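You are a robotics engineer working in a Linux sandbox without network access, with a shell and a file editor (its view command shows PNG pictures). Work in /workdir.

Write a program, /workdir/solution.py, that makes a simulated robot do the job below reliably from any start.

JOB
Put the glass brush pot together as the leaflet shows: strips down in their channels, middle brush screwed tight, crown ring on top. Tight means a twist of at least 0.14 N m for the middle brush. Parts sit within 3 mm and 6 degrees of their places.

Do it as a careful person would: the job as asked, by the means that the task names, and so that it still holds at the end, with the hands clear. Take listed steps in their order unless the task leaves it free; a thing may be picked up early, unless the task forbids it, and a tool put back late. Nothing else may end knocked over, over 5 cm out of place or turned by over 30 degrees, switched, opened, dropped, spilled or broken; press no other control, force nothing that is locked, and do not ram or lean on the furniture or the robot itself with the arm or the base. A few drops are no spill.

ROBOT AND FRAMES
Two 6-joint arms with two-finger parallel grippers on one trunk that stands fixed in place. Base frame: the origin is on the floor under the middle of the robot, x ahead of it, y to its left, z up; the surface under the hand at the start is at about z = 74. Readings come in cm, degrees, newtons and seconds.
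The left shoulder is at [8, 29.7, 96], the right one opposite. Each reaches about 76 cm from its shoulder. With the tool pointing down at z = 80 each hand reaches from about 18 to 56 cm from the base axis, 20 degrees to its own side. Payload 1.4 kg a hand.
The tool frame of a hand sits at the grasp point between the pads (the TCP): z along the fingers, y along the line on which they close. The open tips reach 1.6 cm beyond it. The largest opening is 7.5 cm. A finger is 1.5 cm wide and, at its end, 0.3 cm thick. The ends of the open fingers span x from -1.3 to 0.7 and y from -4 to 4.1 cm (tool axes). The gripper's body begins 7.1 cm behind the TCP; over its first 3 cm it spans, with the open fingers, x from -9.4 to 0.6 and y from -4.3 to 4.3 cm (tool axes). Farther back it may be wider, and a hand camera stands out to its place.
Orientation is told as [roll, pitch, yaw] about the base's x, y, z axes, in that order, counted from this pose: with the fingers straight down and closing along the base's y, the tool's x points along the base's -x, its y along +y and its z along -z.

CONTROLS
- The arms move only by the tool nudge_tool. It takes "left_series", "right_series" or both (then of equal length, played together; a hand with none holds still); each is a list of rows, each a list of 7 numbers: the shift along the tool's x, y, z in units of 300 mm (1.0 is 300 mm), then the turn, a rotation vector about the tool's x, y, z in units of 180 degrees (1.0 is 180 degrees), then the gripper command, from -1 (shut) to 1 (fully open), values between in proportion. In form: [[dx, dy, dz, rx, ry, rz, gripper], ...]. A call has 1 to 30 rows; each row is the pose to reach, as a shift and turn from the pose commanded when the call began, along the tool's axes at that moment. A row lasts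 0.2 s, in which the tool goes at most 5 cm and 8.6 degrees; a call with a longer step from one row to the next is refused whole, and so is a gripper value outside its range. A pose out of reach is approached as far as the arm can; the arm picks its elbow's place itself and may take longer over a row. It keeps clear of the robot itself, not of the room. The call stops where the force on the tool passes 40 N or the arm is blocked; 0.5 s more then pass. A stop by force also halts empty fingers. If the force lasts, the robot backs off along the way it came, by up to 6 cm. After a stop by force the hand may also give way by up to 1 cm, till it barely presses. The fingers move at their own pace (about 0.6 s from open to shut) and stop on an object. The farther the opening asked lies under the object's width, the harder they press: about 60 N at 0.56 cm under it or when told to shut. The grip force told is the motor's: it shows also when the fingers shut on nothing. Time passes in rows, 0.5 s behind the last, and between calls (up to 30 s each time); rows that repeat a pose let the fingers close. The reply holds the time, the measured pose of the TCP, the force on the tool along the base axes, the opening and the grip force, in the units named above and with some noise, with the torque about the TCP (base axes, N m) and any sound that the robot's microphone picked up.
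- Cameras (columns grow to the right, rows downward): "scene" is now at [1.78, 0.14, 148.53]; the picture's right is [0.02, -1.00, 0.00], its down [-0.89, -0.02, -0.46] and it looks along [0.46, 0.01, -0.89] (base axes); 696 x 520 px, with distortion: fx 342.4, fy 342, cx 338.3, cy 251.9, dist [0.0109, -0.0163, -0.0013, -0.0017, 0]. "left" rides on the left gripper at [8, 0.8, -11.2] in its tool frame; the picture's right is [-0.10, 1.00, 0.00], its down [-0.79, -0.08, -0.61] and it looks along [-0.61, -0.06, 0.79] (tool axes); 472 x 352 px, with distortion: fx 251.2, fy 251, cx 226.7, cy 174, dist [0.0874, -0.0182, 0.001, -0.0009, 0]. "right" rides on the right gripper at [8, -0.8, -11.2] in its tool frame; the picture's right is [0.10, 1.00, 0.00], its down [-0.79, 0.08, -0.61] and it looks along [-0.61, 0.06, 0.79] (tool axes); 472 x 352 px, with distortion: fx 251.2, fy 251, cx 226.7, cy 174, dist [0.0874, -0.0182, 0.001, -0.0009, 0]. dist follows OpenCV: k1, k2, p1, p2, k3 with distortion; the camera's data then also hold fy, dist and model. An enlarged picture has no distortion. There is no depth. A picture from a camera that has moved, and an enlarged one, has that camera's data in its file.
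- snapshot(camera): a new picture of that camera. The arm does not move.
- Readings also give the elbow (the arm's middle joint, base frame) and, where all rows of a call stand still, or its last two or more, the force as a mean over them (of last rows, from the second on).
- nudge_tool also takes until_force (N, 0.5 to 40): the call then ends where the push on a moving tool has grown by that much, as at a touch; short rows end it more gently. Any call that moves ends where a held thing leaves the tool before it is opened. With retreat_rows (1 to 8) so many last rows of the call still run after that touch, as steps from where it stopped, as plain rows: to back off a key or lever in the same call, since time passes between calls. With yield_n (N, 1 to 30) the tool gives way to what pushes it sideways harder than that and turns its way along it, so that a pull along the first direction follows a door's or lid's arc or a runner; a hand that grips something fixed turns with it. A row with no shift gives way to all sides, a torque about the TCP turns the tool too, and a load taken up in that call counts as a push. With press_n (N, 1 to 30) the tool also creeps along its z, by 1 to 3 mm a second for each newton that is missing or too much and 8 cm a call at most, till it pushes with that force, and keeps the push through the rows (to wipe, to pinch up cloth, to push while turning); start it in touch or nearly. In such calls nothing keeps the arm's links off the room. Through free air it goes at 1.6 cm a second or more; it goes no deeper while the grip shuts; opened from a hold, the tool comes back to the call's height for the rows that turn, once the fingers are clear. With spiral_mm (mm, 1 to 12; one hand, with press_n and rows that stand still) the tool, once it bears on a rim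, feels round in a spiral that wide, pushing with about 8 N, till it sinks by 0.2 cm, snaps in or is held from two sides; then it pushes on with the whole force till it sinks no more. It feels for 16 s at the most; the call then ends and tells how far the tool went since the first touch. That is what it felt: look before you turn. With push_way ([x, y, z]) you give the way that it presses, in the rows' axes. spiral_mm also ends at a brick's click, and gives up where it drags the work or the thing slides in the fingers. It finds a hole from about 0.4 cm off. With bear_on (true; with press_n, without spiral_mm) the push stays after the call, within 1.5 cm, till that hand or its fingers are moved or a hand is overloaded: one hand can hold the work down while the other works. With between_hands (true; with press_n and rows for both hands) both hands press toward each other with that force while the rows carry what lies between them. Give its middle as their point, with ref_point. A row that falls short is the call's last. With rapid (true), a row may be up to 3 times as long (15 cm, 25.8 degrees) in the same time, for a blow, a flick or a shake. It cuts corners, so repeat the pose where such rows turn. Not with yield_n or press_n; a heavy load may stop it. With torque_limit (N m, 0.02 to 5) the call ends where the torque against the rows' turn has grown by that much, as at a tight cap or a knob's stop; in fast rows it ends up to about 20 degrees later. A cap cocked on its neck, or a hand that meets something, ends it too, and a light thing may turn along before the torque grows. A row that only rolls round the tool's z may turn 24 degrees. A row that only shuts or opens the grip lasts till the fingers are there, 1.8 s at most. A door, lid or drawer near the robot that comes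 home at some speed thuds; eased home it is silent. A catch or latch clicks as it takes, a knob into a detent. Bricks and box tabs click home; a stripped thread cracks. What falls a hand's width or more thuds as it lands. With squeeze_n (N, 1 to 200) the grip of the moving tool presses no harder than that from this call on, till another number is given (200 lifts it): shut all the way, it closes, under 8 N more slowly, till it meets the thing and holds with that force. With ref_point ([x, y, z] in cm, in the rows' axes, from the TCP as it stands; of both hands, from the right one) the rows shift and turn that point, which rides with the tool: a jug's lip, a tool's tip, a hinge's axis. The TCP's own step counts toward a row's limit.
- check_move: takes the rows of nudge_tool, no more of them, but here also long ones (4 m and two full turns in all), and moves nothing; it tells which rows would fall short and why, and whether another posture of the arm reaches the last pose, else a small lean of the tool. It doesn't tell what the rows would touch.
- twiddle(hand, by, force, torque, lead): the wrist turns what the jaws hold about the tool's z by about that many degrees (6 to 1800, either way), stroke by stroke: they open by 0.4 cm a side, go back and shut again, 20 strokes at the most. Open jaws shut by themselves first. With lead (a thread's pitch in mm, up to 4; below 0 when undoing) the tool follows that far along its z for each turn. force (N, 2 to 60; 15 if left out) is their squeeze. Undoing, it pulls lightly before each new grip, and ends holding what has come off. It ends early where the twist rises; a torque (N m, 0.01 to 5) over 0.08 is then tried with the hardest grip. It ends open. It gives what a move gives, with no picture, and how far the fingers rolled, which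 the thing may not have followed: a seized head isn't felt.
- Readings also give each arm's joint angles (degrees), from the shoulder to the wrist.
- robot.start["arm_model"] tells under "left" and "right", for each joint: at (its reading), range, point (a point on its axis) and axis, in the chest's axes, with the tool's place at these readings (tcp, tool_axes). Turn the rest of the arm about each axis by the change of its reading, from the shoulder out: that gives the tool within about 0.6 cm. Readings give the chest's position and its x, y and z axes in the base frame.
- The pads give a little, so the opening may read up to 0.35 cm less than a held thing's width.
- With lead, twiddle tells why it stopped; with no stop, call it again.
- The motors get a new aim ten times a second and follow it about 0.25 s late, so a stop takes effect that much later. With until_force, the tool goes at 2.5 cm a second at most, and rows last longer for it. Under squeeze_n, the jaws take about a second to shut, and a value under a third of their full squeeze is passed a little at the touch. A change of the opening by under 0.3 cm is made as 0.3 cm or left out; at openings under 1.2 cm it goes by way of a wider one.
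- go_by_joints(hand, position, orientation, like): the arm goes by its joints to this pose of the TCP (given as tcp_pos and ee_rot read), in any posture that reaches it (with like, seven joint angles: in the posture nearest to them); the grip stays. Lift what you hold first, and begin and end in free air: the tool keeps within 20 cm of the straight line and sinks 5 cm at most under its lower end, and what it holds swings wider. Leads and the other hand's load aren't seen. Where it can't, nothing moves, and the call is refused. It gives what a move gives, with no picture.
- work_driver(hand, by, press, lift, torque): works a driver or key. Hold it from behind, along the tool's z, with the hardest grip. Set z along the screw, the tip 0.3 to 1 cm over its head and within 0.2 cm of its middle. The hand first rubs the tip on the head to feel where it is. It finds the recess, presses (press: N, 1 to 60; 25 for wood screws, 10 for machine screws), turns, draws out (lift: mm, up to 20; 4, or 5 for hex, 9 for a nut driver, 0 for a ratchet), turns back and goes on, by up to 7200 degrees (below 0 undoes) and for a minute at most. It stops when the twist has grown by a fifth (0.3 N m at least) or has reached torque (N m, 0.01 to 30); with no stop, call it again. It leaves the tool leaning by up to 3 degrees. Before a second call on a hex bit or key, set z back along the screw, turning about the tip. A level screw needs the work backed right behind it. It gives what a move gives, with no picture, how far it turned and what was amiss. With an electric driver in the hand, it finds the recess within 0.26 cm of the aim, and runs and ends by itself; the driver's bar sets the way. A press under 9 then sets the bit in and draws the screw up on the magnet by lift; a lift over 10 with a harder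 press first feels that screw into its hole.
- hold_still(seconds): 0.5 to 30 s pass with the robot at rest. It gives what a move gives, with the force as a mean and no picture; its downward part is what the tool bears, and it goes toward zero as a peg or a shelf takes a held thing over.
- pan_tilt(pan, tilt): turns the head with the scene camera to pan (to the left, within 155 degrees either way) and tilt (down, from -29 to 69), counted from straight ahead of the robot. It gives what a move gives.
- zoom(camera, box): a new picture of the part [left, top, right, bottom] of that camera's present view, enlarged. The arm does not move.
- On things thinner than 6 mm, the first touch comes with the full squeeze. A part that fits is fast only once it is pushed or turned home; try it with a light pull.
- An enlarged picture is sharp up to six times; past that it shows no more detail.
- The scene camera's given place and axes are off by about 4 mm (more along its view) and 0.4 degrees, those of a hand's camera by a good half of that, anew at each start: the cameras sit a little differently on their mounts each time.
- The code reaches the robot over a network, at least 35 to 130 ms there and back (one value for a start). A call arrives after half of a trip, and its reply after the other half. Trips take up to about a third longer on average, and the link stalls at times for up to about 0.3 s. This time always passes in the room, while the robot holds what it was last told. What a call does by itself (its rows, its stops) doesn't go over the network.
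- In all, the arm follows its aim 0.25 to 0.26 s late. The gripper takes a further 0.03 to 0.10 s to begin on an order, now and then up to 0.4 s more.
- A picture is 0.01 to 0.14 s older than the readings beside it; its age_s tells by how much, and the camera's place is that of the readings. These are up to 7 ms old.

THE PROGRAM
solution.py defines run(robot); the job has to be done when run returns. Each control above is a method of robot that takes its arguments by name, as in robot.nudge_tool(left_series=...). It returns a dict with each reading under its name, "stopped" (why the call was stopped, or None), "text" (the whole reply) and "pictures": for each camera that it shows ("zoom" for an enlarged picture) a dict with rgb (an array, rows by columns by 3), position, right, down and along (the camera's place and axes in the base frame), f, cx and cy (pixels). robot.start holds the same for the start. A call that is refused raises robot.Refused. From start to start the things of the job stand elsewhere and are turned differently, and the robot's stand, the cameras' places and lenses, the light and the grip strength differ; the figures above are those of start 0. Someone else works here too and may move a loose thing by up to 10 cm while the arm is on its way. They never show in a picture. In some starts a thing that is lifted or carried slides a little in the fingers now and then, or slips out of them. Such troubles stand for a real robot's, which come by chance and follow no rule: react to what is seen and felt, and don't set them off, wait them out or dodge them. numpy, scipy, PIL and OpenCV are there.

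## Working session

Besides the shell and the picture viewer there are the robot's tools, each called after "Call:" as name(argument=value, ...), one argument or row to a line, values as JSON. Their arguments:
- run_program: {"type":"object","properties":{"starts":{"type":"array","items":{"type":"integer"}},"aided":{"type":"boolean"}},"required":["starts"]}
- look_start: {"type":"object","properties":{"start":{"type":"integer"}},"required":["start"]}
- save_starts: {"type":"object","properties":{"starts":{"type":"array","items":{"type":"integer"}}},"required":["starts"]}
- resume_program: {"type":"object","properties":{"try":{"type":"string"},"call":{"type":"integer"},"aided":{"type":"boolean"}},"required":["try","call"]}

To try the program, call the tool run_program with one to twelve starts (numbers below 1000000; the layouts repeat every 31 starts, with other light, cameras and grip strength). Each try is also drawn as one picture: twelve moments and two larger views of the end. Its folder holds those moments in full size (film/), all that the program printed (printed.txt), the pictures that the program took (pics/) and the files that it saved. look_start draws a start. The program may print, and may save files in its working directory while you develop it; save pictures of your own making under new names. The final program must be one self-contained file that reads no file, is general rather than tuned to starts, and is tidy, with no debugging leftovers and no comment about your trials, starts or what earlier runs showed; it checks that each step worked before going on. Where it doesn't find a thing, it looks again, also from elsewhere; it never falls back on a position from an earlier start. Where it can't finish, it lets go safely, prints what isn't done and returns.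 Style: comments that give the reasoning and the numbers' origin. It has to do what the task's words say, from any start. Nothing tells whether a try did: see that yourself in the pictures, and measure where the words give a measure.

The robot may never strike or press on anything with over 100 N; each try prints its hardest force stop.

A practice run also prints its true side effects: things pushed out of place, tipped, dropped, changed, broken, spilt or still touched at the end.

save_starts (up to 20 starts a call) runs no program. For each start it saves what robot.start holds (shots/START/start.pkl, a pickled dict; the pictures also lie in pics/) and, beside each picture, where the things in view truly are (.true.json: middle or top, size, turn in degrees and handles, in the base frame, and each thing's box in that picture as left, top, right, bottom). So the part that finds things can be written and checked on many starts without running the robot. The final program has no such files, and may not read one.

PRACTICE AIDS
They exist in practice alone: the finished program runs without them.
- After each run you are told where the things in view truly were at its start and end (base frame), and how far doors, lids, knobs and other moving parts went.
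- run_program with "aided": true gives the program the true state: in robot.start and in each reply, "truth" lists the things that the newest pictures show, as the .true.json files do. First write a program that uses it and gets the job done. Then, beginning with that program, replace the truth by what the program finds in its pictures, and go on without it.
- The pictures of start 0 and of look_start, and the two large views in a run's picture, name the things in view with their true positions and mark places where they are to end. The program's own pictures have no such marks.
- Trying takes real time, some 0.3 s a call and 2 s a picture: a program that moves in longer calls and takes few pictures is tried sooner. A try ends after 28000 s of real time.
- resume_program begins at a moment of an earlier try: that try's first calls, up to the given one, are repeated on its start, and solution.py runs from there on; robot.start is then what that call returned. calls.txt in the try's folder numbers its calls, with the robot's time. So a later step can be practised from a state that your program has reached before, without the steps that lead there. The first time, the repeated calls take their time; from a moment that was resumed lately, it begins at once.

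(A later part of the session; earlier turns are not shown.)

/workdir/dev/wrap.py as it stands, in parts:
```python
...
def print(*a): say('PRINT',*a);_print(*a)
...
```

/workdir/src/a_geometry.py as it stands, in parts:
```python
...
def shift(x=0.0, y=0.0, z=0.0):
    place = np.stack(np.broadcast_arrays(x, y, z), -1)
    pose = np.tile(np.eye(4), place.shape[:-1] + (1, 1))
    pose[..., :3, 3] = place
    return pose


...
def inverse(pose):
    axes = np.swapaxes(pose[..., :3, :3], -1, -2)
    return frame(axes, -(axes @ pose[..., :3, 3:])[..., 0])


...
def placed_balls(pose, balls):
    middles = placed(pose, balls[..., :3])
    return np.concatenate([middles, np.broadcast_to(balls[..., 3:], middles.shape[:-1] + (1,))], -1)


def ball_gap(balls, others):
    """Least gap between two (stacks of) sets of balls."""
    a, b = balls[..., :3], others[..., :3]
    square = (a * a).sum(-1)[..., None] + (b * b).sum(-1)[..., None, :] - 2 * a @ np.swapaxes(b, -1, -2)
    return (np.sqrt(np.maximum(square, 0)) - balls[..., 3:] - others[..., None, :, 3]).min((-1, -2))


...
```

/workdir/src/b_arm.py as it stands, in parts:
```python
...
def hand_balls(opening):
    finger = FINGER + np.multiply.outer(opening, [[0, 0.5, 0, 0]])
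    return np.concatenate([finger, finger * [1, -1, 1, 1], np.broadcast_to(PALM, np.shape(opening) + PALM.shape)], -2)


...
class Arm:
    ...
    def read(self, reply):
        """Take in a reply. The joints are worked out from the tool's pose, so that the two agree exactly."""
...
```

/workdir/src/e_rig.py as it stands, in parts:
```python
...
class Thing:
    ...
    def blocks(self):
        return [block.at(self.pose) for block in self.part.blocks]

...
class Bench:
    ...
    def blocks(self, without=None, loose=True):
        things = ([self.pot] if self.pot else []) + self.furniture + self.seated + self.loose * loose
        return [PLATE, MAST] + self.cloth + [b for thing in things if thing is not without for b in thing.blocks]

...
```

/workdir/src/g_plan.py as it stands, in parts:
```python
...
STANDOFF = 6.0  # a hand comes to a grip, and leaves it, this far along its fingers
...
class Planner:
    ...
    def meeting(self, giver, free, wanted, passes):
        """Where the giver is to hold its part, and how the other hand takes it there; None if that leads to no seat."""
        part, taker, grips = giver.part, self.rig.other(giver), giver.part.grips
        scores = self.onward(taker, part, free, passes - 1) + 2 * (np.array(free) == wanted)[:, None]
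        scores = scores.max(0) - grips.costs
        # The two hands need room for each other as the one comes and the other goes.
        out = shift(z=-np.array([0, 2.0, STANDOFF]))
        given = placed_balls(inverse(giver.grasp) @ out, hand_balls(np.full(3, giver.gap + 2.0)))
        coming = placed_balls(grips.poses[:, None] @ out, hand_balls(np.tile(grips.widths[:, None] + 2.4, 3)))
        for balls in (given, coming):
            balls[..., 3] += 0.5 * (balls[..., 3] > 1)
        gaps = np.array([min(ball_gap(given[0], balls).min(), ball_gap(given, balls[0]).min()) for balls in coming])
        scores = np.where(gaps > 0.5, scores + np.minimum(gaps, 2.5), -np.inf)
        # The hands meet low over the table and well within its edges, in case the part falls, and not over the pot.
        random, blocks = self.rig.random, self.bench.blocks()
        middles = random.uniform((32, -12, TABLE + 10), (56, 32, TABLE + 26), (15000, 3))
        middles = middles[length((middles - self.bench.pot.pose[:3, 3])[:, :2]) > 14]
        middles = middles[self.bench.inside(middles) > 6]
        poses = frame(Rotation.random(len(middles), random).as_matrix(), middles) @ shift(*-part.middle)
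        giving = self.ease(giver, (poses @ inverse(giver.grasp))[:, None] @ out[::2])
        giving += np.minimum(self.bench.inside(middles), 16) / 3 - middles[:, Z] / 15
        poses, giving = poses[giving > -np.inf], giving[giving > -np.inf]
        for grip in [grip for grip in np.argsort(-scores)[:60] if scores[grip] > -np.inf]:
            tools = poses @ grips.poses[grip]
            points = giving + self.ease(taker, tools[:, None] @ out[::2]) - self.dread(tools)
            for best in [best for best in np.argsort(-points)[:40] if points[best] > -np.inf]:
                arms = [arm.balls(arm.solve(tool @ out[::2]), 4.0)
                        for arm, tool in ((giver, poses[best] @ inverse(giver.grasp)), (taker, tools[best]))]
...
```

```bash
cd /workdir && cat src/e_rig.py src/f_survey.py
```

```text
# ---------------------------------------------------------------- what stands where

PLATE = Block((-20, -41, 60), (16.5, 41, 89.3))  # the robot's own, on which its arms stand
MAST = tube(-5, 5, 89, 160)


class Thing:
    """A part at a place."""

    def __init__(self, part, pose, doubt=0.0):
        self.part, self.pose = part, pose
        self.doubt = doubt   # 0 to 1: how poorly the pictures bore the pose out

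    @property
    def blocks(self):
        return [block.at(self.pose) for block in self.part.blocks]

    @property
    def corners(self):
        return placed(self.pose, self.part.corners)


class Bench:
    """All that is known of the table."""

    def __init__(self):
        self.pot = None
        self.edges = None    # the table's near x, and its right and left y
        self.furniture = []  # trays and leaflet
        self.cloth = []      # blocks
        self.loose = []
        self.seated = []

    def blocks(self, without=None, loose=True):
        things = ([self.pot] if self.pot else []) + self.furniture + self.seated + self.loose * loose
        return [PLATE, MAST] + self.cloth + [b for thing in things if thing is not without for b in thing.blocks]

    def known(self, part):
        return [thing for thing in self.loose if thing.part is part]

    def inside(self, points):
        """How far the points lie within the table's edges; the far one is out of reach."""
        near, right, left = self.edges
        return np.minimum(points[..., X] - near, np.minimum(points[..., Y] - right, left - points[..., Y]))

    def in_pot(self, thing):
        return length((placed(thing.pose, [thing.part.middle])[0] - self.pot.pose[:3, 3])[:2]) < 7.8

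    def covered(self, picture, without=None):
        """The pixels in which nothing new is to be looked for."""
        bodies = [PLATE.corners(), self.pot.corners]
        for thing in self.furniture:
            bodies += [block.at(thing.pose).corners() for block in getattr(thing.part, "fittings", thing.part.blocks)]
        for thing in self.loose + self.seated:
            if thing is not without:
                bodies += [block.corners() for block in thing.blocks]
        return shadow(picture, bodies, 1) | picture.hidden()


# ---------------------------------------------------------------- moving and looking

class Rig:
    """The robot: its cameras, and the moves of its arms."""

    def __init__(self, robot, bench):
        self.robot, self.bench = robot, bench
        self.left, self.right = self.arms = Arm("left", robot.start), Arm("right", robot.start)
        self.lenses = robot.start["pictures"]
        self.balances = {name: white_balance(lens["rgb"]) for name, lens in self.lenses.items()}
        self.head = camera_pose(self.lenses["scene"])
        self.random = np.random.default_rng(0)

    def other(self, arm):
        return self.right if arm is self.left else self.left

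    def bodies(self, arms):
        return np.vstack([arm.balls(arm.joints, load=arm.load) for arm in arms])

    def picture(self, arm, points, margin):
        """An enlarged picture of the points, by the arm's camera or (arm is None) the head's."""
        name, pose = (arm.name, arm.camera(arm.joints, arm.play)) if arm else ("scene", self.head)
        lens = self.lenses[name]
        size = np.array(np.shape(lens["rgb"])[1::-1])
        local = placed(inverse(pose), points)
        depth = np.maximum(local[:, 2:], 3)
        flat = np.clip(np.vstack([local[:, :2] - margin, local[:, :2] + margin]) / np.vstack([depth, depth]), -1.1, 1.1)
        square = (flat ** 2).sum(1, keepdims=True)
        pixels = flat * (1 + lens["dist"][0] * square + lens["dist"][1] * square ** 2) * lens["f"]
        pixels = np.clip(pixels + (lens["cx"], lens["cy"]), 0, size)
        # Enlarged more than six times, a picture shows no more.
        half = size * np.clip((np.ptp(pixels, axis=0) / size).max(), 1 / 6, 1) / 2
        middle = np.clip((pixels.min(0) + pixels.max(0)) / 2, half, size - half)
        box = [int(value) for value in np.r_[middle - half, middle + half]]
        data = self.robot.zoom(camera=name, box=box)["pictures"]["zoom"]
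        picture = Picture(data, pose, self.balances[name], np.vstack([a.balls(a.joints) for a in self.arms]))
        if arm:
            picture.joints, picture.play = arm.joints, arm.play
        return picture

    def send(self, arm, path, **options):
        """Follow a path of joint angles in one call, and tell why it stopped early, if it did."""
        if np.isnan(path).any():
            raise Setback("the way is out of reach")
        twists = to_twist(inverse(arm.as_read(arm.aim)) @ arm.as_read(np.asarray(path)))
        # Rows count in units of 30 cm and half a turn.
        grip = 2 * arm.opening / OPEN - 1
        rows = [[*(twist[:3] / 30), *(twist[3:] / np.pi), grip] for twist in twists]
        try:
            reply = self.robot.nudge_tool(**{arm.name + "_series": np.round(rows, 6).tolist()}, **options)
        except self.robot.Refused as why:
            raise Setback(f"a move was refused ({why})") from why
        for each in self.arms:
            each.read(reply)
        # After a stop the robot takes back its command to where the hand is.
        arm.aim = arm.joints.copy() if reply["stopped"] else np.array(path[-1])
        for each in self.arms:
            # Nothing that is held here is thinner than a strip's blade, 0.4.
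            if each.part and each.gap < 0.2:
                part, each.part = each.part, None
                raise Setback(f"the {part.name} slipped out of the {each.name} hand")
        return reply["stopped"]

    def glide(self, arm, way, pace, **options):
        """Go along a way (joints for shares from 0 to 1), at most pace cm and twice as many degrees a row."""
        poses = arm.as_read(way(np.linspace(0, 1, 21)))
        cm, degrees = distance(poses[:-1], poses[1:])
        if np.isnan(cm).any():
            raise Setback("the way is out of reach")
        # A plain row goes 5 cm and 8.6 degrees at most.
        if pace > 4:
            options["rapid"] = True
        # The first and the last two rows are shorter, so that the soft arm doesn't swing.
        rows = int(len(cm) * max(cm.max(), degrees.max() / 2) / pace)
        steps = np.r_[1 / 3, 2 / 3, np.ones(max(rows - 1, 0)), 2 / 3, 1 / 3]
        path = way(np.cumsum(steps) / steps.sum())
        # A call takes 30 rows, and a rotation vector tells no more than half a turn.
        for piece in np.array_split(path, max(len(path) // 30, int(degrees.sum() / 170)) + 1):
            stopped = self.send(arm, piece, **options)
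            if stopped:
                return stopped
        return None

    def line(self, arm, tool, pace=2.0, **options):
        """Straight to a true pose of the tool, keeping up the lead that the command has over the joints."""
        start, lead = arm.links(arm.joints)[3], arm.aim - arm.joints
        return self.glide(arm, lambda shares: arm.solve(between(start, tool, shares)) + lead, pace, **options)

    def reach(self, arm, tool, tolerance, pace=2.0):
        """Go straight there, and then lead the soft joints on till the readings have arrived.

        The tolerance (cm) holds along the axes, and at the origin, of the held part or else of the tool.
        """
        stopped = self.line(arm, tool, pace)
        spot = arm.grasp if arm.part else np.eye(4)
        # Friction leaves some millimetres, and sag up to a centimetre; a hand that stays farther off has met something.
        for most in (2.0, 1.0, 0.7, 0.7, 0.7, 0.7):
            miss = to_twist(inverse(tool @ spot) @ arm.tool @ spot)
            if stopped or length(miss[:3]) > most:
                raise Setback(f"the {arm.name} arm is held back")
            if (abs(miss[:3]) < tolerance).all() and np.degrees(length(miss[3:])) < 1.0:
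                break
            stopped = self.steer(arm, tool)

    def steer(self, arm, tool):
        """Move the command on by most of what the readings lack: joints that stick and slip overshoot all of it."""
        return self.send(arm, [arm.aim + 0.7 * (arm.solve(tool, arm.play) - arm.joints)])

    def grip(self, arm, opening, **options):
        arm.opening = float(np.clip(opening, 0, OPEN))
        self.send(arm, [arm.aim], **options)

    def clearance(self, arm, joints, blocks):
        """For each posture, the least gap to the blocks, to the arm's own links and to the other arm."""
        balls = arm.balls(joints, max(arm.gap, arm.opening), arm.load)
        gaps = np.minimum(room(blocks, balls), own_gap(balls))
        return np.minimum(gaps, ball_gap(balls, self.bodies([self.other(arm)])))

    def travel(self, arm, goal, margin=2.5, blocks=None):
        """Go to a posture round all obstacles, in legs that are straight in the joints.

        The margin is for what the soft arm sags, swings and cuts off its corners. A load goes at half the pace.
        """
        blocks = self.bench.blocks() if blocks is None else blocks
        for stop in self.route(arm, goal, margin, blocks):
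            start = arm.aim.copy()
            stopped = self.glide(arm, lambda shares: start + np.outer(shares, stop - start), 4 if arm.part else 8)
            if stopped:
                raise Setback(f"the {arm.name} arm was stopped on its way ({stopped})")
            # Where the robot bends a row round itself, its command parts from the aim without a word.
            # In free air the joints come to rest about the command, so they draw the aim back to it.
            arm.aim += 0.5 * (arm.joints - arm.aim)

    def route(self, arm, goal, margin, blocks):
        """The shortest way over a net of postures, whose legs are tested only when they are needed."""
        ends = np.array([arm.joints, goal])
        if abs(ends[0] - ends[1]).max() < 0.5:
            return []

        def gaps(joints):
            return self.clearance(arm, joints, blocks)

        # An end may lie nearer to things than the margin; the gap asked for then grows from there.
        end_gaps, end_tools = gaps(ends) - 0.15, arm.as_read(ends)

        # A load may slip: it keeps 10 cm within the table's edges, or as far as at the ends.
        within = min(self.bench.inside(end_tools[:, :3, 3]).min() - 1, 10) if arm.part else None

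        def is_clear(joints):
            tools = arm.as_read(joints)
            cm, degrees = distance(end_tools[:, None], tools)
            clear = gaps(joints) >= np.minimum((end_gaps[:, None] + 0.12 * cm + 0.02 * degrees).min(0), margin)
            return clear if within is None else clear & (self.bench.inside(tools[:, :3, 3]) > within)

        def leg_is_clear(a, b):
            return is_clear(np.linspace(a, b, int(abs(a - b) @ REACH_PER_DEGREE / 2.5) + 3)).all()

        if leg_is_clear(*ends):
            return [goal]
        # The net begins as a ladder above either end, and grows; at last any way with half the margin has to do.
        for count, margin, within in ((0, margin, within), (40, margin, within), (150, margin, within),
                                      (100, margin / 2, None)):
            steps = self.random.normal(0, 4, (count, 1, 3)) + self.random.uniform(0, 16, (count, 1, 1)) * UP
            steps = np.concatenate([steps, np.arange(3, 27, 3)[:, None, None] * UP])
            near = joints_for(inverse(arm.foot) @ shift(*np.moveaxis(steps, -1, 0)) @ end_tools).reshape(-1, 6)
            mixed = ends[0] + self.random.random((2 * count, 6)) * (ends[1] - ends[0])
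            nodes = np.vstack([near, mixed + self.random.normal((0, -15, -10, 0, 0, 0), 22, mixed.shape)])
            nodes = nodes[joint_room(nodes) > 3]
            nodes = np.vstack([ends, nodes[is_clear(nodes)]])
            costs = length((nodes[:, None] - nodes) * REACH_PER_DEGREE) + 6
            costs[0, 1] = costs[1, 0] = np.inf
            passed = set()
            for _ in range(60 + 2 * count):
                before, way = dijkstra(costs, indices=1, return_predecessors=True)[1], [0]
                while way[-1] not in (1, -9999):
                    way.append(before[way[-1]])
                if way[-1] != 1:
                    break
                for a, b in zip(way, way[1:]):
                    if (a, b) not in passed and not leg_is_clear(nodes[a], nodes[b]):
                        costs[a, b] = costs[b, a] = np.inf
                        break
                    passed.add((a, b))
                else:
                    return nodes[way[1:]]
        raise Setback(f"no free way for the {arm.name} arm")

    def park(self, blocks=None):
        """The hand that is farther out on its own side goes first, and leaves room for the other."""
        for arm in sorted(self.arms, key=lambda arm: -arm.side * arm.tool[Y, 3]):
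            self.travel(arm, arm.parked, blocks=blocks)

    def viewpoints(self, arm, points, cm, elevation):
        """Random postures from which the arm's camera sees most of the points past its own fingers.

        cm and elevation are the ranges to look from. Gives the postures, the camera's places and
        the share of the points seen.
        """
        def draw(low, high):
            return self.random.uniform(low, high, 5000)

        cameras = (shift(*points.mean(0)) @ spin(Z, draw(0, 360)) @ spin(Y, 90 + draw(*elevation)) @ shift(z=-draw(*cm))
                   @ spin(Z, draw(0, 360)) @ spin(X, draw(-22, 0)) @ spin(Y, draw(-20, 20)))
        joints = arm.solve(cameras @ inverse(arm.mount))
        reached = joint_room(joints) > 5
        joints, cameras = joints[reached], cameras[reached]
        local = placed(inverse(cameras), points)
        # The picture reaches 41 degrees to the sides and 33 up and down.
        seen = (abs(local[..., :2]) < local[..., 2:] * (0.82, 0.62)).all(-1)
        fingers = placed_balls(inverse(arm.mount), hand_balls(arm.gap))
        seen &= ~blocked(np.zeros(3), local.reshape(-1, 3), fingers).reshape(seen.shape)
        shares = seen.mean(1)
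        good = shares > 0.75 * shares.max(initial=1e-3)
        return joints[good], cameras[good, :3, 3], shares[good]

    def go_to_best(self, arm, postures, scores, margin, blocks):
        """Go to the best of the postures that is in the clear and has a free way to it."""
        postures = postures[np.argsort(-scores)[:250]]
        postures = postures[self.clearance(arm, postures, blocks) > margin]
        for posture in postures[:3]:
            try:
                self.route(arm, posture, margin, blocks)
            except Setback:
                continue
            return self.travel(arm, posture, margin, blocks)
        raise Setback(f"the {arm.name} camera finds no place to look from")

# ---------------------------------------------------------------- calibrating and finding things

def area(near, far, right, left, top=TABLE + 4):
    return Block((near, right, TABLE), (far, left, top))


# All that the arms can reach of the table, and its two halves, which overlap by a strip's length.
< truncated lines 295-443 >
...length(postures - arm.joints) / 3
            if visited:
                scores += length((postures[:, None] - np.array(visited)) * (1, 1, 1, 1, 1, 0.6)).min(1)
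            rig.go_to_best(arm, postures, scores, 5.0 if early else 3.5, blocks)
            visited.append(arm.joints)
            picture = rig.picture(arm, pot.corners, 5.0) if early else self.rim_picture(arm, 2.5)
            # A pot that is shifted now would pass for an error of the arm.
            self.check_pot()
            self.sight_pot(arm, picture)
        rig.travel(arm, arm.parked, blocks=blocks)
        self.check_pot()

    def sight_pot(self, arm, picture):
        """Fit the pot in a hand camera's picture. That calibrates the arm, and tells the camera's true pose."""
        pot, known = self.bench.pot.pose, len(arm.sightings)
        expected = pot
        # An arm that isn't calibrated yet is some degrees off, so the pot's colour has to point the way.
        if known < 2:
            patch = largest_patch(picture.map(tealness) > 0.5)
            outline = np.argwhere(shadow(picture, [self.bench.pot.corners]))[:, ::-1]
            if len(patch) < 500 or len(outline) < 500:
                return None
            expected = turn_onto(*unit(picture.rays([outline.mean(0), patch.mean(0)])), picture.eye) @ pot
        cm, degrees = (1.0, 3.0) if known < 3 else (0.5, 1.5) if known < 5 else (0.25, 0.7)
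        found = search(POT, [picture], expected, spread(cm, degrees), 1.2 * cm, 25, 0.8)
        if found.share < 0.65 or found.count < 100:
            return None
        arm.calibrate(picture, pot, found.pose, found.covariance)
        return pot @ inverse(found.pose) @ picture.pose

    def update(self, part, count):
        """See to it that the bench knows where this many loose parts of the kind lie, or as many as are seen."""
        for side in (LEFT_AREA, RIGHT_AREA)[::1 if part is STRIP else -1]:
            for _ in range(2):
                self.rig.park()
                wide = self.rig.picture(None, side.corners(), 0)
                # Other parts that have gone from their places are found again too: they are obstacles.
                for other in self.forget(wide, side) - {part}:
                    self.gather(other, other.count, None, wide, side)
                anything = self.gather(part, count, None, wide, side)
                if len(self.bench.known(part)) >= count:
                    return
                if not anything:
                    break
        if not self.bench.known(part):
            self.scout(part)

    def forget(self, wide, side):
        """Drop the things at which the picture has changed by more than a square cm, and tell their kinds."""
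        before, self.overviews[side] = self.overviews.get(side, wide), wide
        plain, kinds = ~(wide.hidden() | before.hidden()), set()
        for thing in list(self.bench.loose):
            skin = thing.part.skins[0]
            changed = (abs(wide.map(skin.colour) - before.map(skin.colour)) > 0.6) & plain
            inside = shadow(wide, [block.corners() for block in thing.blocks])
            if (changed & inside).sum() > max(1, 0.02 * skin.area) * wide.scale(thing.pose[:3, 3]) ** 2:
                self.bench.loose.remove(thing)
                kinds.add(thing.part)
        return kinds

    def scout(self, part):
        """The plate, the pot and the cloth hide some of the table from the head: go over it with the hands' cameras."""
        rig, (near, right, left) = self.rig, self.bench.edges
        x, y, _ = self.bench.pot.pose[:3, 3]
        # Patches that together cover the table along the plate, behind the pot, and toward its far corners.
        spots = [(near + 8, left - 18), (x + 12, y + 8), (near + 8, y), (near + 38, left - 16), (x + 10, y - 16),
                 (near + 8, y - 28), (near + 24, right + 16)]
        for x, y in sorted(spots, key=lambda spot: (spot[1] < -5) == (part is STRIP)):
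            arm, patch = rig.left if y > -5 else rig.right, area(x - 14, x + 14, y - 16, y + 16)
            rig.travel(rig.other(arm), rig.other(arm).parked)
            postures, eyes, shares = rig.viewpoints(arm, patch.corners(), (32, 48), (40, 90))
            scores = 40 * shares - length(eyes[:, :2] - (x, y))
            try:
                rig.go_to_best(arm, postures, scores, 2.0, self.bench.blocks() + [UNEXPLORED])
            except Setback as why:
                print(f"A patch of the table is left out: {why}.")
                continue
            self.gather(part, 1, arm, rig.picture(arm, patch.corners(), 6), TABLE_AREA)
            if self.bench.known(part):
                return

    def gather(self, part, count, camera, wide, side):
        """Examine all that looks like the part in a wide picture; tell whether there was anything."""
        where, covered = shadow(wide, [side.corners()]), self.bench.covered(wide)
        suspects = []
        while len(self.bench.known(part)) + len(suspects) < count:
            evidence = Evidence(part, [wide], [covered])
            poses = evidence.hunt(where, part.floor)
            if not poses or evidence.likeness(poses[0][None])[0] < part.faint:
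                break
            rough = Thing(part, poses[0])
            covered = covered | shadow(wide, [block.corners() for block in rough.blocks], 1)
            # What would lie beyond the table's edges is some other thing of that colour.
            if self.bench.inside(placed(rough.pose, [part.middle])[0]) > -3:
                suspects.append((rough, self.rig.picture(camera, rough.corners, 3.0)))
        for rough, first in suspects:
            self.examine(rough, first)
        return bool(suspects)

    def examine(self, rough, first):
        """One picture leaves depth and slant open, and a strip's ends look alike: look from other sides too."""
        rig, bench, part = self.rig, self.bench, rough.part
        middle = placed(rough.pose, [part.middle])[0]
        arm = rig.left if middle[Y] > -3 else rig.right
        points = placed(rough.pose, np.vstack([part.balls[::3, :3], part.corners[::4]]))
        pictures, best = [first], None
        for _ in range(2):
            postures, eyes, shares = rig.viewpoints(arm, points, (28, 42), (35, 85))
            earlier = unit(np.array([picture.eye for picture in pictures]) - middle)
            apart = np.degrees(np.arccos(np.minimum(unit(eyes - middle) @ earlier.T, 1))).min(1)
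            sights = np.linspace(middle, eyes, 12, axis=1)[:, 1:]
            open_view = room(bench.blocks(), np.concatenate([sights, np.zeros_like(sights[..., :1])], -1))
            # All of it in view, 45 degrees off the earlier sights, past the other things, close by, and soon reached.
            scores = (60 * shares - abs(apart - 45) / 2 + 6 * np.minimum(open_view, 1.5) - length(eyes - middle) / 2
                      - abs(postures - arm.joints) @ REACH_PER_DEGREE / 15)
            rig.go_to_best(arm, postures, scores, 2.0, bench.blocks() + [UNEXPLORED])
            pictures.append(rig.picture(arm, rough.corners, 4.0))
            found = self.locate(rough, pictures)
            if found and (best is None or found.share > best.share):
                best = found
            if best and best.share > 0.8 * part.clear:
                break
        if best:
            # The hand's camera knows best where things lie for that hand; nothing lies below the table.
            pose = best.seen[1]
            pose = shift(z=max(TABLE - placed(pose, part.corners)[:, Z].min(), 0)) @ pose
            bench.loose.append(Thing(part, pose, doubt=ramp(best.share / part.clear, 0.8, 0.3)))

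    def locate(self, rough, pictures):
        """The fit that all the pictures bear out best, near the rough pose; None if it is no such part."""
        part = rough.part
        evidence = Evidence(part, pictures, [self.bench.covered(picture) for picture in pictures])
        poses = evidence.hunt(shadow(pictures[0], [rough.corners]), part.floor)
        found = evidence.judge(poses, spread(0.5, (5, 5, 15)), 0.3) if poses else None
        return found if found and found.likeness > part.faint and found.share > 0.3 * part.clear else None

    def recognise(self, part, pictures, expected, covariance, without=None, slack=0.01):
        """Find a part again near where it is expected."""
        others = [block.corners() for thing in self.bench.loose + self.bench.seated
                  if thing.part is part and thing is not without for block in thing.blocks]
        evidence = Evidence(part, pictures, [picture.hidden() | shadow(picture, others) for picture in pictures])
        poses = [expected] + evidence.around(expected, covariance)[:3]
        return evidence.judge(poses, covariance, slack, expected)

    def last_look(self, arm, thing):
        """The pose of a thing that a hand is about to take, as that hand's camera sees it from close by."""
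        rig, part, giver = self.rig, thing.part, self.rig.other(arm)
        pictures, doubts = [rig.picture(arm, thing.corners, 2.0)], [carried(spread(0.35, 3), shift(*part.middle))]
        if giver.part:
            pictures.append(rig.picture(None, thing.corners, 4.0))
            doubts = [carried(doubt, inverse(giver.grasp)) for doubt in (spread(0.5, (3, 8, 3)), SLID)]
        for doubt in doubts:
            found = self.recognise(part, pictures, thing.pose, doubt, thing, slack=0.3)
            # Seen from the bristles' side, a strip may show no outline at all; its colours then have to vouch for it.
            if found.share > 0.45 * part.clear or (found.tried < 15 and found.likeness > 0):
                return found.pose
        raise Setback(f"the {part.name} isn't where it was")

    def watch(self, arm, seat, unlike=None):
        """Take the other hand's camera to where it sees, from the side, how the arm's part meets the pot."""
        rig, part, watcher = self.rig, arm.part, self.rig.other(arm)
        entry = seat[:3, 3] + part.entry * UP
        body = part.balls[np.linspace(0, len(part.balls) - 1, 8).astype(int), :3]
        marks = np.vstack([placed(arm.tool @ arm.grasp, body), placed(self.bench.pot.pose, POT.rim[::2]), [entry] * 3])
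        postures, eyes, shares = rig.viewpoints(watcher, marks, (22, 38), part.watched_from)
        holder, sights = arm.balls(arm.joints), unit(eyes - entry)
        scores = np.array([-40 * blocked(eye, marks, holder).mean() for eye in eyes]) + 60 * shares
        scores -= length(eyes - entry) / 3
        if unlike is not None:
            scores += 40 * np.minimum(length(np.cross(sights, unit(unlike - entry))), 0.85)
        elif part is STRIP:
            # Across the head's line of sight, and above all along the blade, where the slot is narrow.
            # Rather from the bristles' side: at a grazing angle the blade's back shines and loses its colour.
            inward = sights @ seat[:3, X]
            scores += 10 * length(np.cross(sights, unit(rig.head[:3, 3] - entry))) - 25 * (inward - 0.15) ** 2
            scores -= 6 * (abs(inward + 0.17) < 0.2)
        for thing in self.bench.seated:
            scores -= 4 * np.maximum(2.5 - length(np.cross(placed(thing.pose, [(0, 0, 12.2)]) - entry, sights)), 0)
        # The holder's arm needs room on its way down too.
        lowered = arm.balls(arm.solve(shift(z=-part.entry / 2) @ arm.tool @ shift(z=-STANDOFF / 2)))
        scores -= 20 * np.maximum(5 - ball_gap(watcher.balls(postures), lowered), 0)
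        # Where the pot isn't made out, the calibrated arm still tells the camera's pose to about 0.2 cm.
        # That is enough for all but the strips.
        self.correction = np.eye(4)
        for _ in range(2 if part is STRIP else 1):
            rig.go_to_best(watcher, postures, scores, 2.5, self.bench.blocks())
            picture = self.rim_picture(watcher, 1.5)
            true = self.sight_pot(watcher, picture)
            if true is not None:
                self.correction = true @ inverse(watcher.camera(watcher.joints, watcher.play))
                return
            scores -= 30 * (length(eyes - picture.eye) < 10)

    def at_pot(self, camera, points):
        """A picture of what stands over the pot, by the watching hand or (camera is None) by the head."""
        picture = self.rig.picture(camera, points[points[:, Z] > Pot.RIM - 6], 2.0)
        picture.lowest = Pot.RIM
        if camera:
            picture.pose = self.correction @ picture.pose
        return picture

    def see_held(self, arm, doubts, earlier=()):
        """Find the arm's part over the pot; what that differs from the readings is put down to the grasp.

        The doubts are the spreads of the grasp to try in turn. Earlier pictures count too if the arm hasn't moved.
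        """
        part, expected = arm.part, arm.tool @ arm.grasp
        pictures = [self.at_pot(camera, placed(expected, part.balls[:, :3])) for camera in (self.rig.other(arm), None)]
        for doubt in doubts:
            found = self.recognise(part, pictures + list(earlier), expected, carried(doubt, inverse(arm.grasp)))
            if found.share > 0.55 * part.clear:
                arm.grasp = inverse(arm.tool) @ found.pose
                return found, pictures[0]
        raise Setback(f"the {part.name} isn't where the hand should hold it")

    def measure_grasp(self, arm, seat):
        """Look from two sides at the part that hovers over a seat: with the head or, where the hand hides it, twice."""
        self.watch(arm, seat)
        grasp = arm.grasp
        found, first = self.see_held(arm, (GRIPPED, SLID))
        # The brush's frayed outline tells too little from above, however much of it is seen.
        if found.counts[1] < 25 or arm.part is BRUSH:
            self.watch(arm, seat, unlike=first.eye)
            arm.grasp = between(grasp, arm.grasp, 0.5)
            self.see_held(arm, (GRIPPED, SLID), [first])

    def find_seated(self, part):
        """Ask the head which seats hold a part; one that sticks out or lies askew counts as loose."""
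        rig, bench = self.rig, self.bench
        rig.park()
        self.follow_pot()
        picture = self.at_pot(None, placed(bench.pot.pose, tube(0, 7, 0, 4).corners()))
        bench.seated = [thing for thing in bench.seated if thing.part is not part]
        bench.loose = [thing for thing in bench.loose if not bench.in_pot(thing)]
        free = []
        for index, seat in enumerate(bench.pot.pose @ part.seats[:part.count]):
            found = search(part, [picture], seat, part.leeway, 0.5, 15, 0.85 * part.clear)
            miss = inverse(seat) @ found.pose
            if found.share < 0.6 * part.clear or found.count < 15:
                free.append(index)
            elif length(miss[:2, 3]) < 0.3 and abs(miss[Z, 3]) < part.proud and miss[Z, Z] > np.cos(np.radians(4)):
                bench.seated.append(Thing(part, found.pose))
            else:
                free.append(index)
                bench.loose.append(Thing(part, found.pose))
        return free
```

```bash
cd /workdir && sed -n 1,160p src/f_survey.py
```

```text
# ---------------------------------------------------------------- calibrating and finding things

def area(near, far, right, left, top=TABLE + 4):
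    return Block((near, right, TABLE), (far, left, top))


# All that the arms can reach of the table, and its two halves, which overlap by a strip's length.
TABLE_AREA, LEFT_AREA, RIGHT_AREA = area(15, 100, -68, 64), area(15, 80, -14, 64), area(15, 76, -68, 2)
# Until all things are known, the arms stay above the tallest of them, the brush on its peg.
UNEXPLORED = area(15, 100, -75, 70, top=TABLE + 14)
# Spreads of a grasp in the tool's axes: as it comes out of a pick (a part pivots most easily about
# the line on which the fingers close), once it has been measured, and after it has slid.
GRIPPED, MEASURED, SLID = spread(0.4, (2.5, 6, 2.5)), spread(0.08, 0.6), spread((1.0, 0.4, 1.0), (4, 20, 4))


def largest_patch(mask):
    """The pixels (column, row) of a mask's largest piece."""
    solid = cv2.morphologyEx(np.uint8(mask), cv2.MORPH_OPEN, np.ones((3, 3)))
    count, labels, stats, _ = cv2.connectedComponentsWithStats(solid)
    if count < 2:
        return np.zeros((0, 2))
    return np.argwhere(labels == 1 + stats[1:, cv2.CC_STAT_AREA].argmax())[:, ::-1]


class Surveyor:
    """Fills the bench with what the cameras find."""

    def __init__(self, rig):
        self.rig, self.bench = rig, rig.bench
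        self.overviews = {}          # the head's last picture of each half of the table
        self.correction = np.eye(4)  # takes the watching camera from its reckoned pose to its true one

    def settle_in(self):
        """Find the pot and the furniture, and calibrate the head's camera and both arms on the pot."""
        rig = self.rig
        rig.park(blocks=[PLATE, MAST, UNEXPLORED])
        for pan, tilt in ((0, 58), (15, 50), (-15, 64)):
            rig.robot.pan_tilt(pan=pan, tilt=tilt)
            rig.head = camera_pose(rig.robot.snapshot(camera="scene")["pictures"]["scene"])
            found = self.find_pot(spread((1, 1, 0.5), (0.6, 0.6, 8)))
            if found:
                break
        else:
            raise Setback("the pot isn't to be seen")
        # The pot stands level at a known height, and that corrects the camera's given pose.
        correction = turn_onto(found.pose[:3, 2], UP, rig.head[:3, 3])
        correction[Z, 3] += Pot.RIM - (correction @ found.pose)[Z, 3]
        rig.head = correction @ rig.head
        self.bench.pot, self.bench.furniture = Thing(POT, correction @ found.pose), []
        wide = rig.picture(None, TABLE_AREA.corners(), 0)
        self.find_table(wide)
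        self.find_furniture(wide)
        for arm in rig.arms:
            self.calibrate(arm)

    def find_pot(self, covariance, least=0.75):
        """Fit the rim where the largest teal patch is; None unless this share of it is borne out."""
        wide = self.rig.picture(None, TABLE_AREA.corners(), 0)
        patch = largest_patch(wide.map(tealness) > 0.5)
        if len(patch) < 500:
            return None
        x, y, _ = wide.at_height(patch.mean(0), Pot.RIM + Pot.FLOOR / 2)
        rough = shift(x, y, Pot.RIM)
        close = self.rig.picture(None, placed(rough, POT.rim), 2.0)
        found = max((fit(POT, [close], rough @ spin(Z, turn), covariance, 1.0) for turn in range(0, 60, 12)),
                    key=lambda found: found.share)
        return found if found.share > least else None

    def rim_picture(self, camera, margin):
        """A picture of the pot's rim, in which the parts count as hiding it too."""
        picture = self.rig.picture(camera, placed(self.bench.pot.pose, POT.rim), margin)
        picture.blockers = np.vstack([self.rig.bodies(self.rig.arms)] + [
            placed_balls(thing.pose, thing.part.balls) for thing in self.bench.seated + self.bench.loose])
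        return picture

    def pot_now(self, share):
        """Where the head sees the pot; None unless this share of its rim is near its known pose."""
        pot = self.bench.pot.pose
        found = fit(POT, [self.rim_picture(None, 2.0)], pot, spread((0.3, 0.3, 0.01), (0.02, 0.02, 3)), 0.5)
        # With most of its 372 edge points hidden, the rim tells of no change.
        if found.tried < 150:
            return pot
        return found.pose if found.share > share else None

    def check_pot(self):
        """Make sure that nobody has moved the pot."""
        # Hands and parts hide more of the rim than their models say; a pot that is elsewhere matches next to nowhere.
        pot = self.pot_now(0.2)
        if pot is None or distance(pot, self.bench.pot.pose)[0] > 0.3:
            raise Setback("the pot has been moved")

    def follow_pot(self):
        """The pot is loose too: note where it stands now, with all that it holds."""
        bench, pose = self.bench, self.pot_now(0.55)
        if pose is None:
            found = self.find_pot(spread((1, 1, 0.01), (0.02, 0.02, 8)), 0.45)
            if not found:
                return
            pose = min(found.pose @ spin(Z, np.arange(0, 360, 60)), key=lambda pose: distance(pose, bench.pot.pose)[1])
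        # Less than this is the scatter of the fit.
        if np.any(np.array(distance(pose, bench.pot.pose)) > (0.08, 0.7)):
            change = pose @ inverse(bench.pot.pose)
            for thing in [bench.pot] + bench.seated:
                thing.pose = change @ thing.pose

    def find_table(self, wide):
        """The table stands square to the robot. From the pot outward, an edge is the first line that runs all along."""
        def edge(axis, steps, span, share):
            points = np.full((len(steps), 100, 3), TABLE)
            points[..., axis], points[..., 1 - axis] = steps[:, None], np.linspace(*span, 100)
            before, after = (sample(wide.rgb, wide.project(points + side * np.eye(3)[axis])) for side in (-0.5, 0.5))
            # Across the bare top the contrast stays under 0.02.
            lines = (abs(after - before).max(-1) / (after + before + 20).mean(-1) > 0.04).mean(1) > share
            # If no edge shows, the table counts as ending where the search begins.
            return steps[lines.argmax()]

        x, y, _ = self.bench.pot.pose[:3, 3]
        # Trays and pot in a row make up 75 % of a line from side to side, and a tray half of one from front to back.
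        near = edge(X, x - np.arange(9, 40, 0.25), (y - 45, y + 45), 0.9)
        right = edge(Y, y - np.arange(40, 75, 0.25), (near + 3, near + 58), 0.75)
        # The left edge hardly shows against the grey wall, but the table's width is known.
        self.bench.edges = near, right, right + 109

    def find_furniture(self, wide):
        """What the arms must keep clear of: the leaflet behind the pot, a tray on either side of it, and a cloth."""
        bench, (near, right, left) = self.bench, self.bench.edges
        x, y, _ = bench.pot.pose[:3, 3]
        behind = shadow(wide, [area(x + 10, x + 45, y - 30, y + 30, TABLE + 20).corners()])
        poses = Evidence(LEAFLET, [wide], [bench.covered(wide)]).hunt(behind, TABLE, 1000, 12)
        bench.furniture += [Thing(LEAFLET, pose) for pose in poses[:1]]
        for tray, *between in ((STRIP_TRAY, y + 8, left), (RING_TRAY, right, y - 8)):
            side = area(near, near + 50, *between)
            picture = self.rig.picture(None, side.corners(), 3)
            unknown = bench.covered(picture) | (picture.map(redness) > 0.5)
            poses = Evidence(tray, [picture], [unknown]).hunt(shadow(picture, [side.corners()]), TABLE, 1500, 20)
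            level = spread((1, 1, 0.02), (0.05, 0.05, 3))
            bench.furniture += [Thing(tray, fit(tray, [picture], pose, level, 0.8).pose) for pose in poses[:1]]
        cloth = largest_patch((wide.map(blueness) > 0.5) & shadow(wide, [TABLE_AREA.corners()]))
        if len(cloth) > 500:
            # A heap: low at its hem, and about 9 cm high from 5 cm farther in.
            low, high = np.percentile(wide.at_height(cloth, TABLE + 1.5)[:, :2], (1.5, 98.5), axis=0)
            bench.cloth = [area(low[X] + inset, high[X] - inset, low[Y] + inset, high[Y] - inset, TABLE + height)
                           for inset, height in ((1, 2), (3, 5), (6, 9))]

    def calibrate(self, arm):
        """Look at the pot from five postures, each unlike the earlier ones."""
        rig, pot = self.rig, self.bench.pot
        blocks = self.bench.blocks() + [UNEXPLORED]
        visited, arm.sightings, arm.errors = [], [], 0 * arm.errors
        while len(arm.sightings) < 5:
            if len(visited) == 10:
                raise Setback(f"the {arm.name} camera doesn't make out the pot")
            postures, _, shares = rig.viewpoints(arm, placed(pot.pose, POT.rim), (24, 40), (38, 80))
            # The first looks are the most uncertain: they keep farther off and take in more.
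            early = len(arm.sightings) < 2
            scores = 100 * shares - length(postures - arm.joints) / 3
            if visited:
                scores += length((postures[:, None] - np.array(visited)) * (1, 1, 1, 1, 1, 0.6)).min(1)
            rig.go_to_best(arm, postures, scores, 5.0 if early else 3.5, blocks)
```

```bash
cd /workdir && cat > /tmp/e.py <<'EOF'
from dev.ed import *
sub('g','''        # The two hands need room for each other as the one comes and the other goes.
        out = shift(z=-np.array([0, 2.0, STANDOFF]))
        given = placed_balls(inverse(giver.grasp) @ out, hand_balls(np.full(3, giver.gap + 2.0)))
        coming = placed_balls(grips.poses[:, None] @ out, hand_balls(np.tile(grips.widths[:, None] + 2.4, 3)))
        for balls in (given, coming):
            balls[..., 3] += 0.5 * (balls[..., 3] > 1)
        gaps = np.array([min(ball_gap(given[0], balls).min(), ball_gap(given, balls[0]).min()) for balls in coming])
''','''        # While one hand is shut on the part, the other needs room to come, shut, open and go.
        out, opened = shift(z=-np.array([0, 0, 2.0, STANDOFF])), np.array([0, 2.4, 2.4, 2.4])
        given = placed_balls(inverse(giver.grasp) @ out, hand_balls(giver.gap + opened))
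        coming = placed_balls(grips.poses[:, None] @ out, hand_balls(grips.widths[:, None] + opened))
        for balls in (given, coming):
            balls[..., 3] += 0.5 * (balls[..., 3] > 1)
        gaps = np.array([min(ball_gap(given[0], balls).min(), ball_gap(given, balls[0]).min()) for balls in coming])
''')
sub('g','''        random, blocks = self.rig.random, self.bench.blocks()
        middles =''','''        random, blocks, out = self.rig.random, self.bench.blocks(), out[1::2]
        middles =''')
s=open('/workdir/src/g_plan.py').read()
print(s.count('out[::2]'))
open('/workdir/src/g_plan.py','w').write(s.replace('out[::2]','out'))
EOF
./py /tmp/e.py; cat dev/t_lay.py; grep -n "def meeting" -A34 src/g_plan.py
```

```text
3
import sys
sys.argv=sys.argv[:1]+sys.argv[1:];ARGS=sys.argv[1:]
exec(open('/workdir/dev/t_brush.py').read().split('if len(sys.argv)')[0])
def job_then(r,n):
    job=mkjob(r);L=[e for e in logs(r) if e['n']<=n];e=[e for e in L if 'arms' in e][-1];d=e['bench'];b=job.bench;th=lambda l:[Thing(globals()[n],p) for n,p in l]
    b.pot=Thing(POT,d['pot']);b.loose=th(d['loose']);b.seated=th(d['seated'])
    tk=[e for e in L if e['kind']=='take'][-1];rc=[e for e in L if e['kind']=='recognise'][-1];part=globals()[rc['part']]
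    b.loose=[t for t in b.loose if not np.allclose(t.pose,tk['pose'])]
    for a,s in zip(job.rig.arms,e['arms']):
        a.errors=s['errors'];sd=[x for x in L if x['kind']=='send' and x['arm']==a.name][-1];a.joints=sd['q'];a.aim=sd['q'].copy();a.gap=sd['gap'];a.opening=sd['opening']
        job.rig.robot._r.pose[a.name]=a.as_read(a.joints);job.rig.robot._r.gap[a.name]=a.gap;job.rig.robot._r.width[a.name]=a.gap if a.opening==0 else 0
        if a.opening==0: a.part=part;a.grasp=inverse(tk['hold'])
    job.free=[i for i,s in enumerate(b.pot.pose@STRIP.seats) if not any(t.part is STRIP and length(t.pose[:3,3]-s[:3,3])<1 for t in b.seated)] if part is STRIP else list(range(36))
    return job
if sys.argv[0].endswith('t_lay.py'):
  for a in ARGS:
    r,n=a.split(':');job=job_then(r,int(n));arm=job.holder;rig=job.rig
    for k in range(2):
        t=_time.process_time()
        try: tool=job.planner.resting_place(arm,job.free)
        except Setback as e: _print(a,e);continue
        goal=arm.solve(shift(z=LIFT)@tool);bl=job.bench.blocks()
        _print(a,'place',placed(tool@arm.grasp,[arm.part.middle])[0],'from',arm.joints.round(),'to',goal.round(),'gaps',rig.clearance(arm,np.array([arm.joints,goal]),bl),'cpu',round(_time.process_time()-t))
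        t=_time.process_time()
        try: _print('   ',len(rig.route(arm,goal,2.5,bl)),round(_time.process_time()-t))
        except Setback as e: _print('   ',e,round(_time.process_time()-t))
203:    def meeting(self, giver, free, wanted, passes):
204-        """Where the giver is to hold its part, and how the other hand takes it there; None if that leads to no seat."""
205-        part, taker, grips = giver.part, self.rig.other(giver), giver.part.grips
206-        scores = self.onward(taker, part, free, passes - 1) + 2 * (np.array(free) == wanted)[:, None]
207-        scores = scores.max(0) - grips.costs
208-        # While one hand is shut on the part, the other needs room to come, shut, open and go.
209-        out, opened = shift(z=-np.array([0, 0, 2.0, STANDOFF])), np.array([0, 2.4, 2.4, 2.4])
210-        given = placed_balls(inverse(giver.grasp) @ out, hand_balls(giver.gap + opened))
211-        coming = placed_balls(grips.poses[:, None] @ out, hand_balls(grips.widths[:, None] + opened))
212-        for balls in (given, coming):
213-            balls[..., 3] += 0.5 * (balls[..., 3] > 1)
214-        gaps = np.array([min(ball_gap(given[0], balls).min(), ball_gap(given, balls[0]).min()) for balls in coming])
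215-        scores = np.where(gaps > 0.5, scores + np.minimum(gaps, 2.5), -np.inf)
216-        # The hands meet low over the table and well within its edges, in case the part falls, and not over the pot.
217-        random, blocks, out = self.rig.random, self.bench.blocks(), out[1::2]
218-        middles = random.uniform((32, -12, TABLE + 10), (56, 32, TABLE + 26), (15000, 3))
219-        middles = middles[length((middles - self.bench.pot.pose[:3, 3])[:, :2]) > 14]
220-        middles = middles[self.bench.inside(middles) > 6]
221-        poses = frame(Rotation.random(len(middles), random).as_matrix(), middles) @ shift(*-part.middle)
222-        giving = self.ease(giver, (poses @ inverse(giver.grasp))[:, None] @ out)
223-        giving += np.minimum(self.bench.inside(middles), 16) / 3 - middles[:, Z] / 15
224-        poses, giving = poses[giving > -np.inf], giving[giving > -np.inf]
225-        for grip in [grip for grip in np.argsort(-scores)[:60] if scores[grip] > -np.inf]:
226-            tools = poses @ grips.poses[grip]
227-            points = giving + self.ease(taker, tools[:, None] @ out) - self.dread(tools)
228-            for best in [best for best in np.argsort(-points)[:40] if points[best] > -np.inf]:
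229-                arms = [arm.balls(arm.solve(tool @ out), 4.0)
230-                        for arm, tool in ((giver, poses[best] @ inverse(giver.grasp)), (taker, tools[best]))]
231-                apart = min(ball_gap(a[:, None, :11], b).min() for a, b in (arms, arms[::-1]))
232-                clear = min(room(blocks, np.vstack(arms)).min(), room(blocks, placed_balls(poses[best], part.balls)))
233-                if min(apart, clear, own_gap(np.vstack(arms)).min() + 2) > 2.5:
234-                    return poses[best], Hold(taker, grips.poses[grip], grips.widths[grip], grips.widths[grip] + 2.4)
235-        return None
236-
237-    def resting_places(self, arm, tilt):
```

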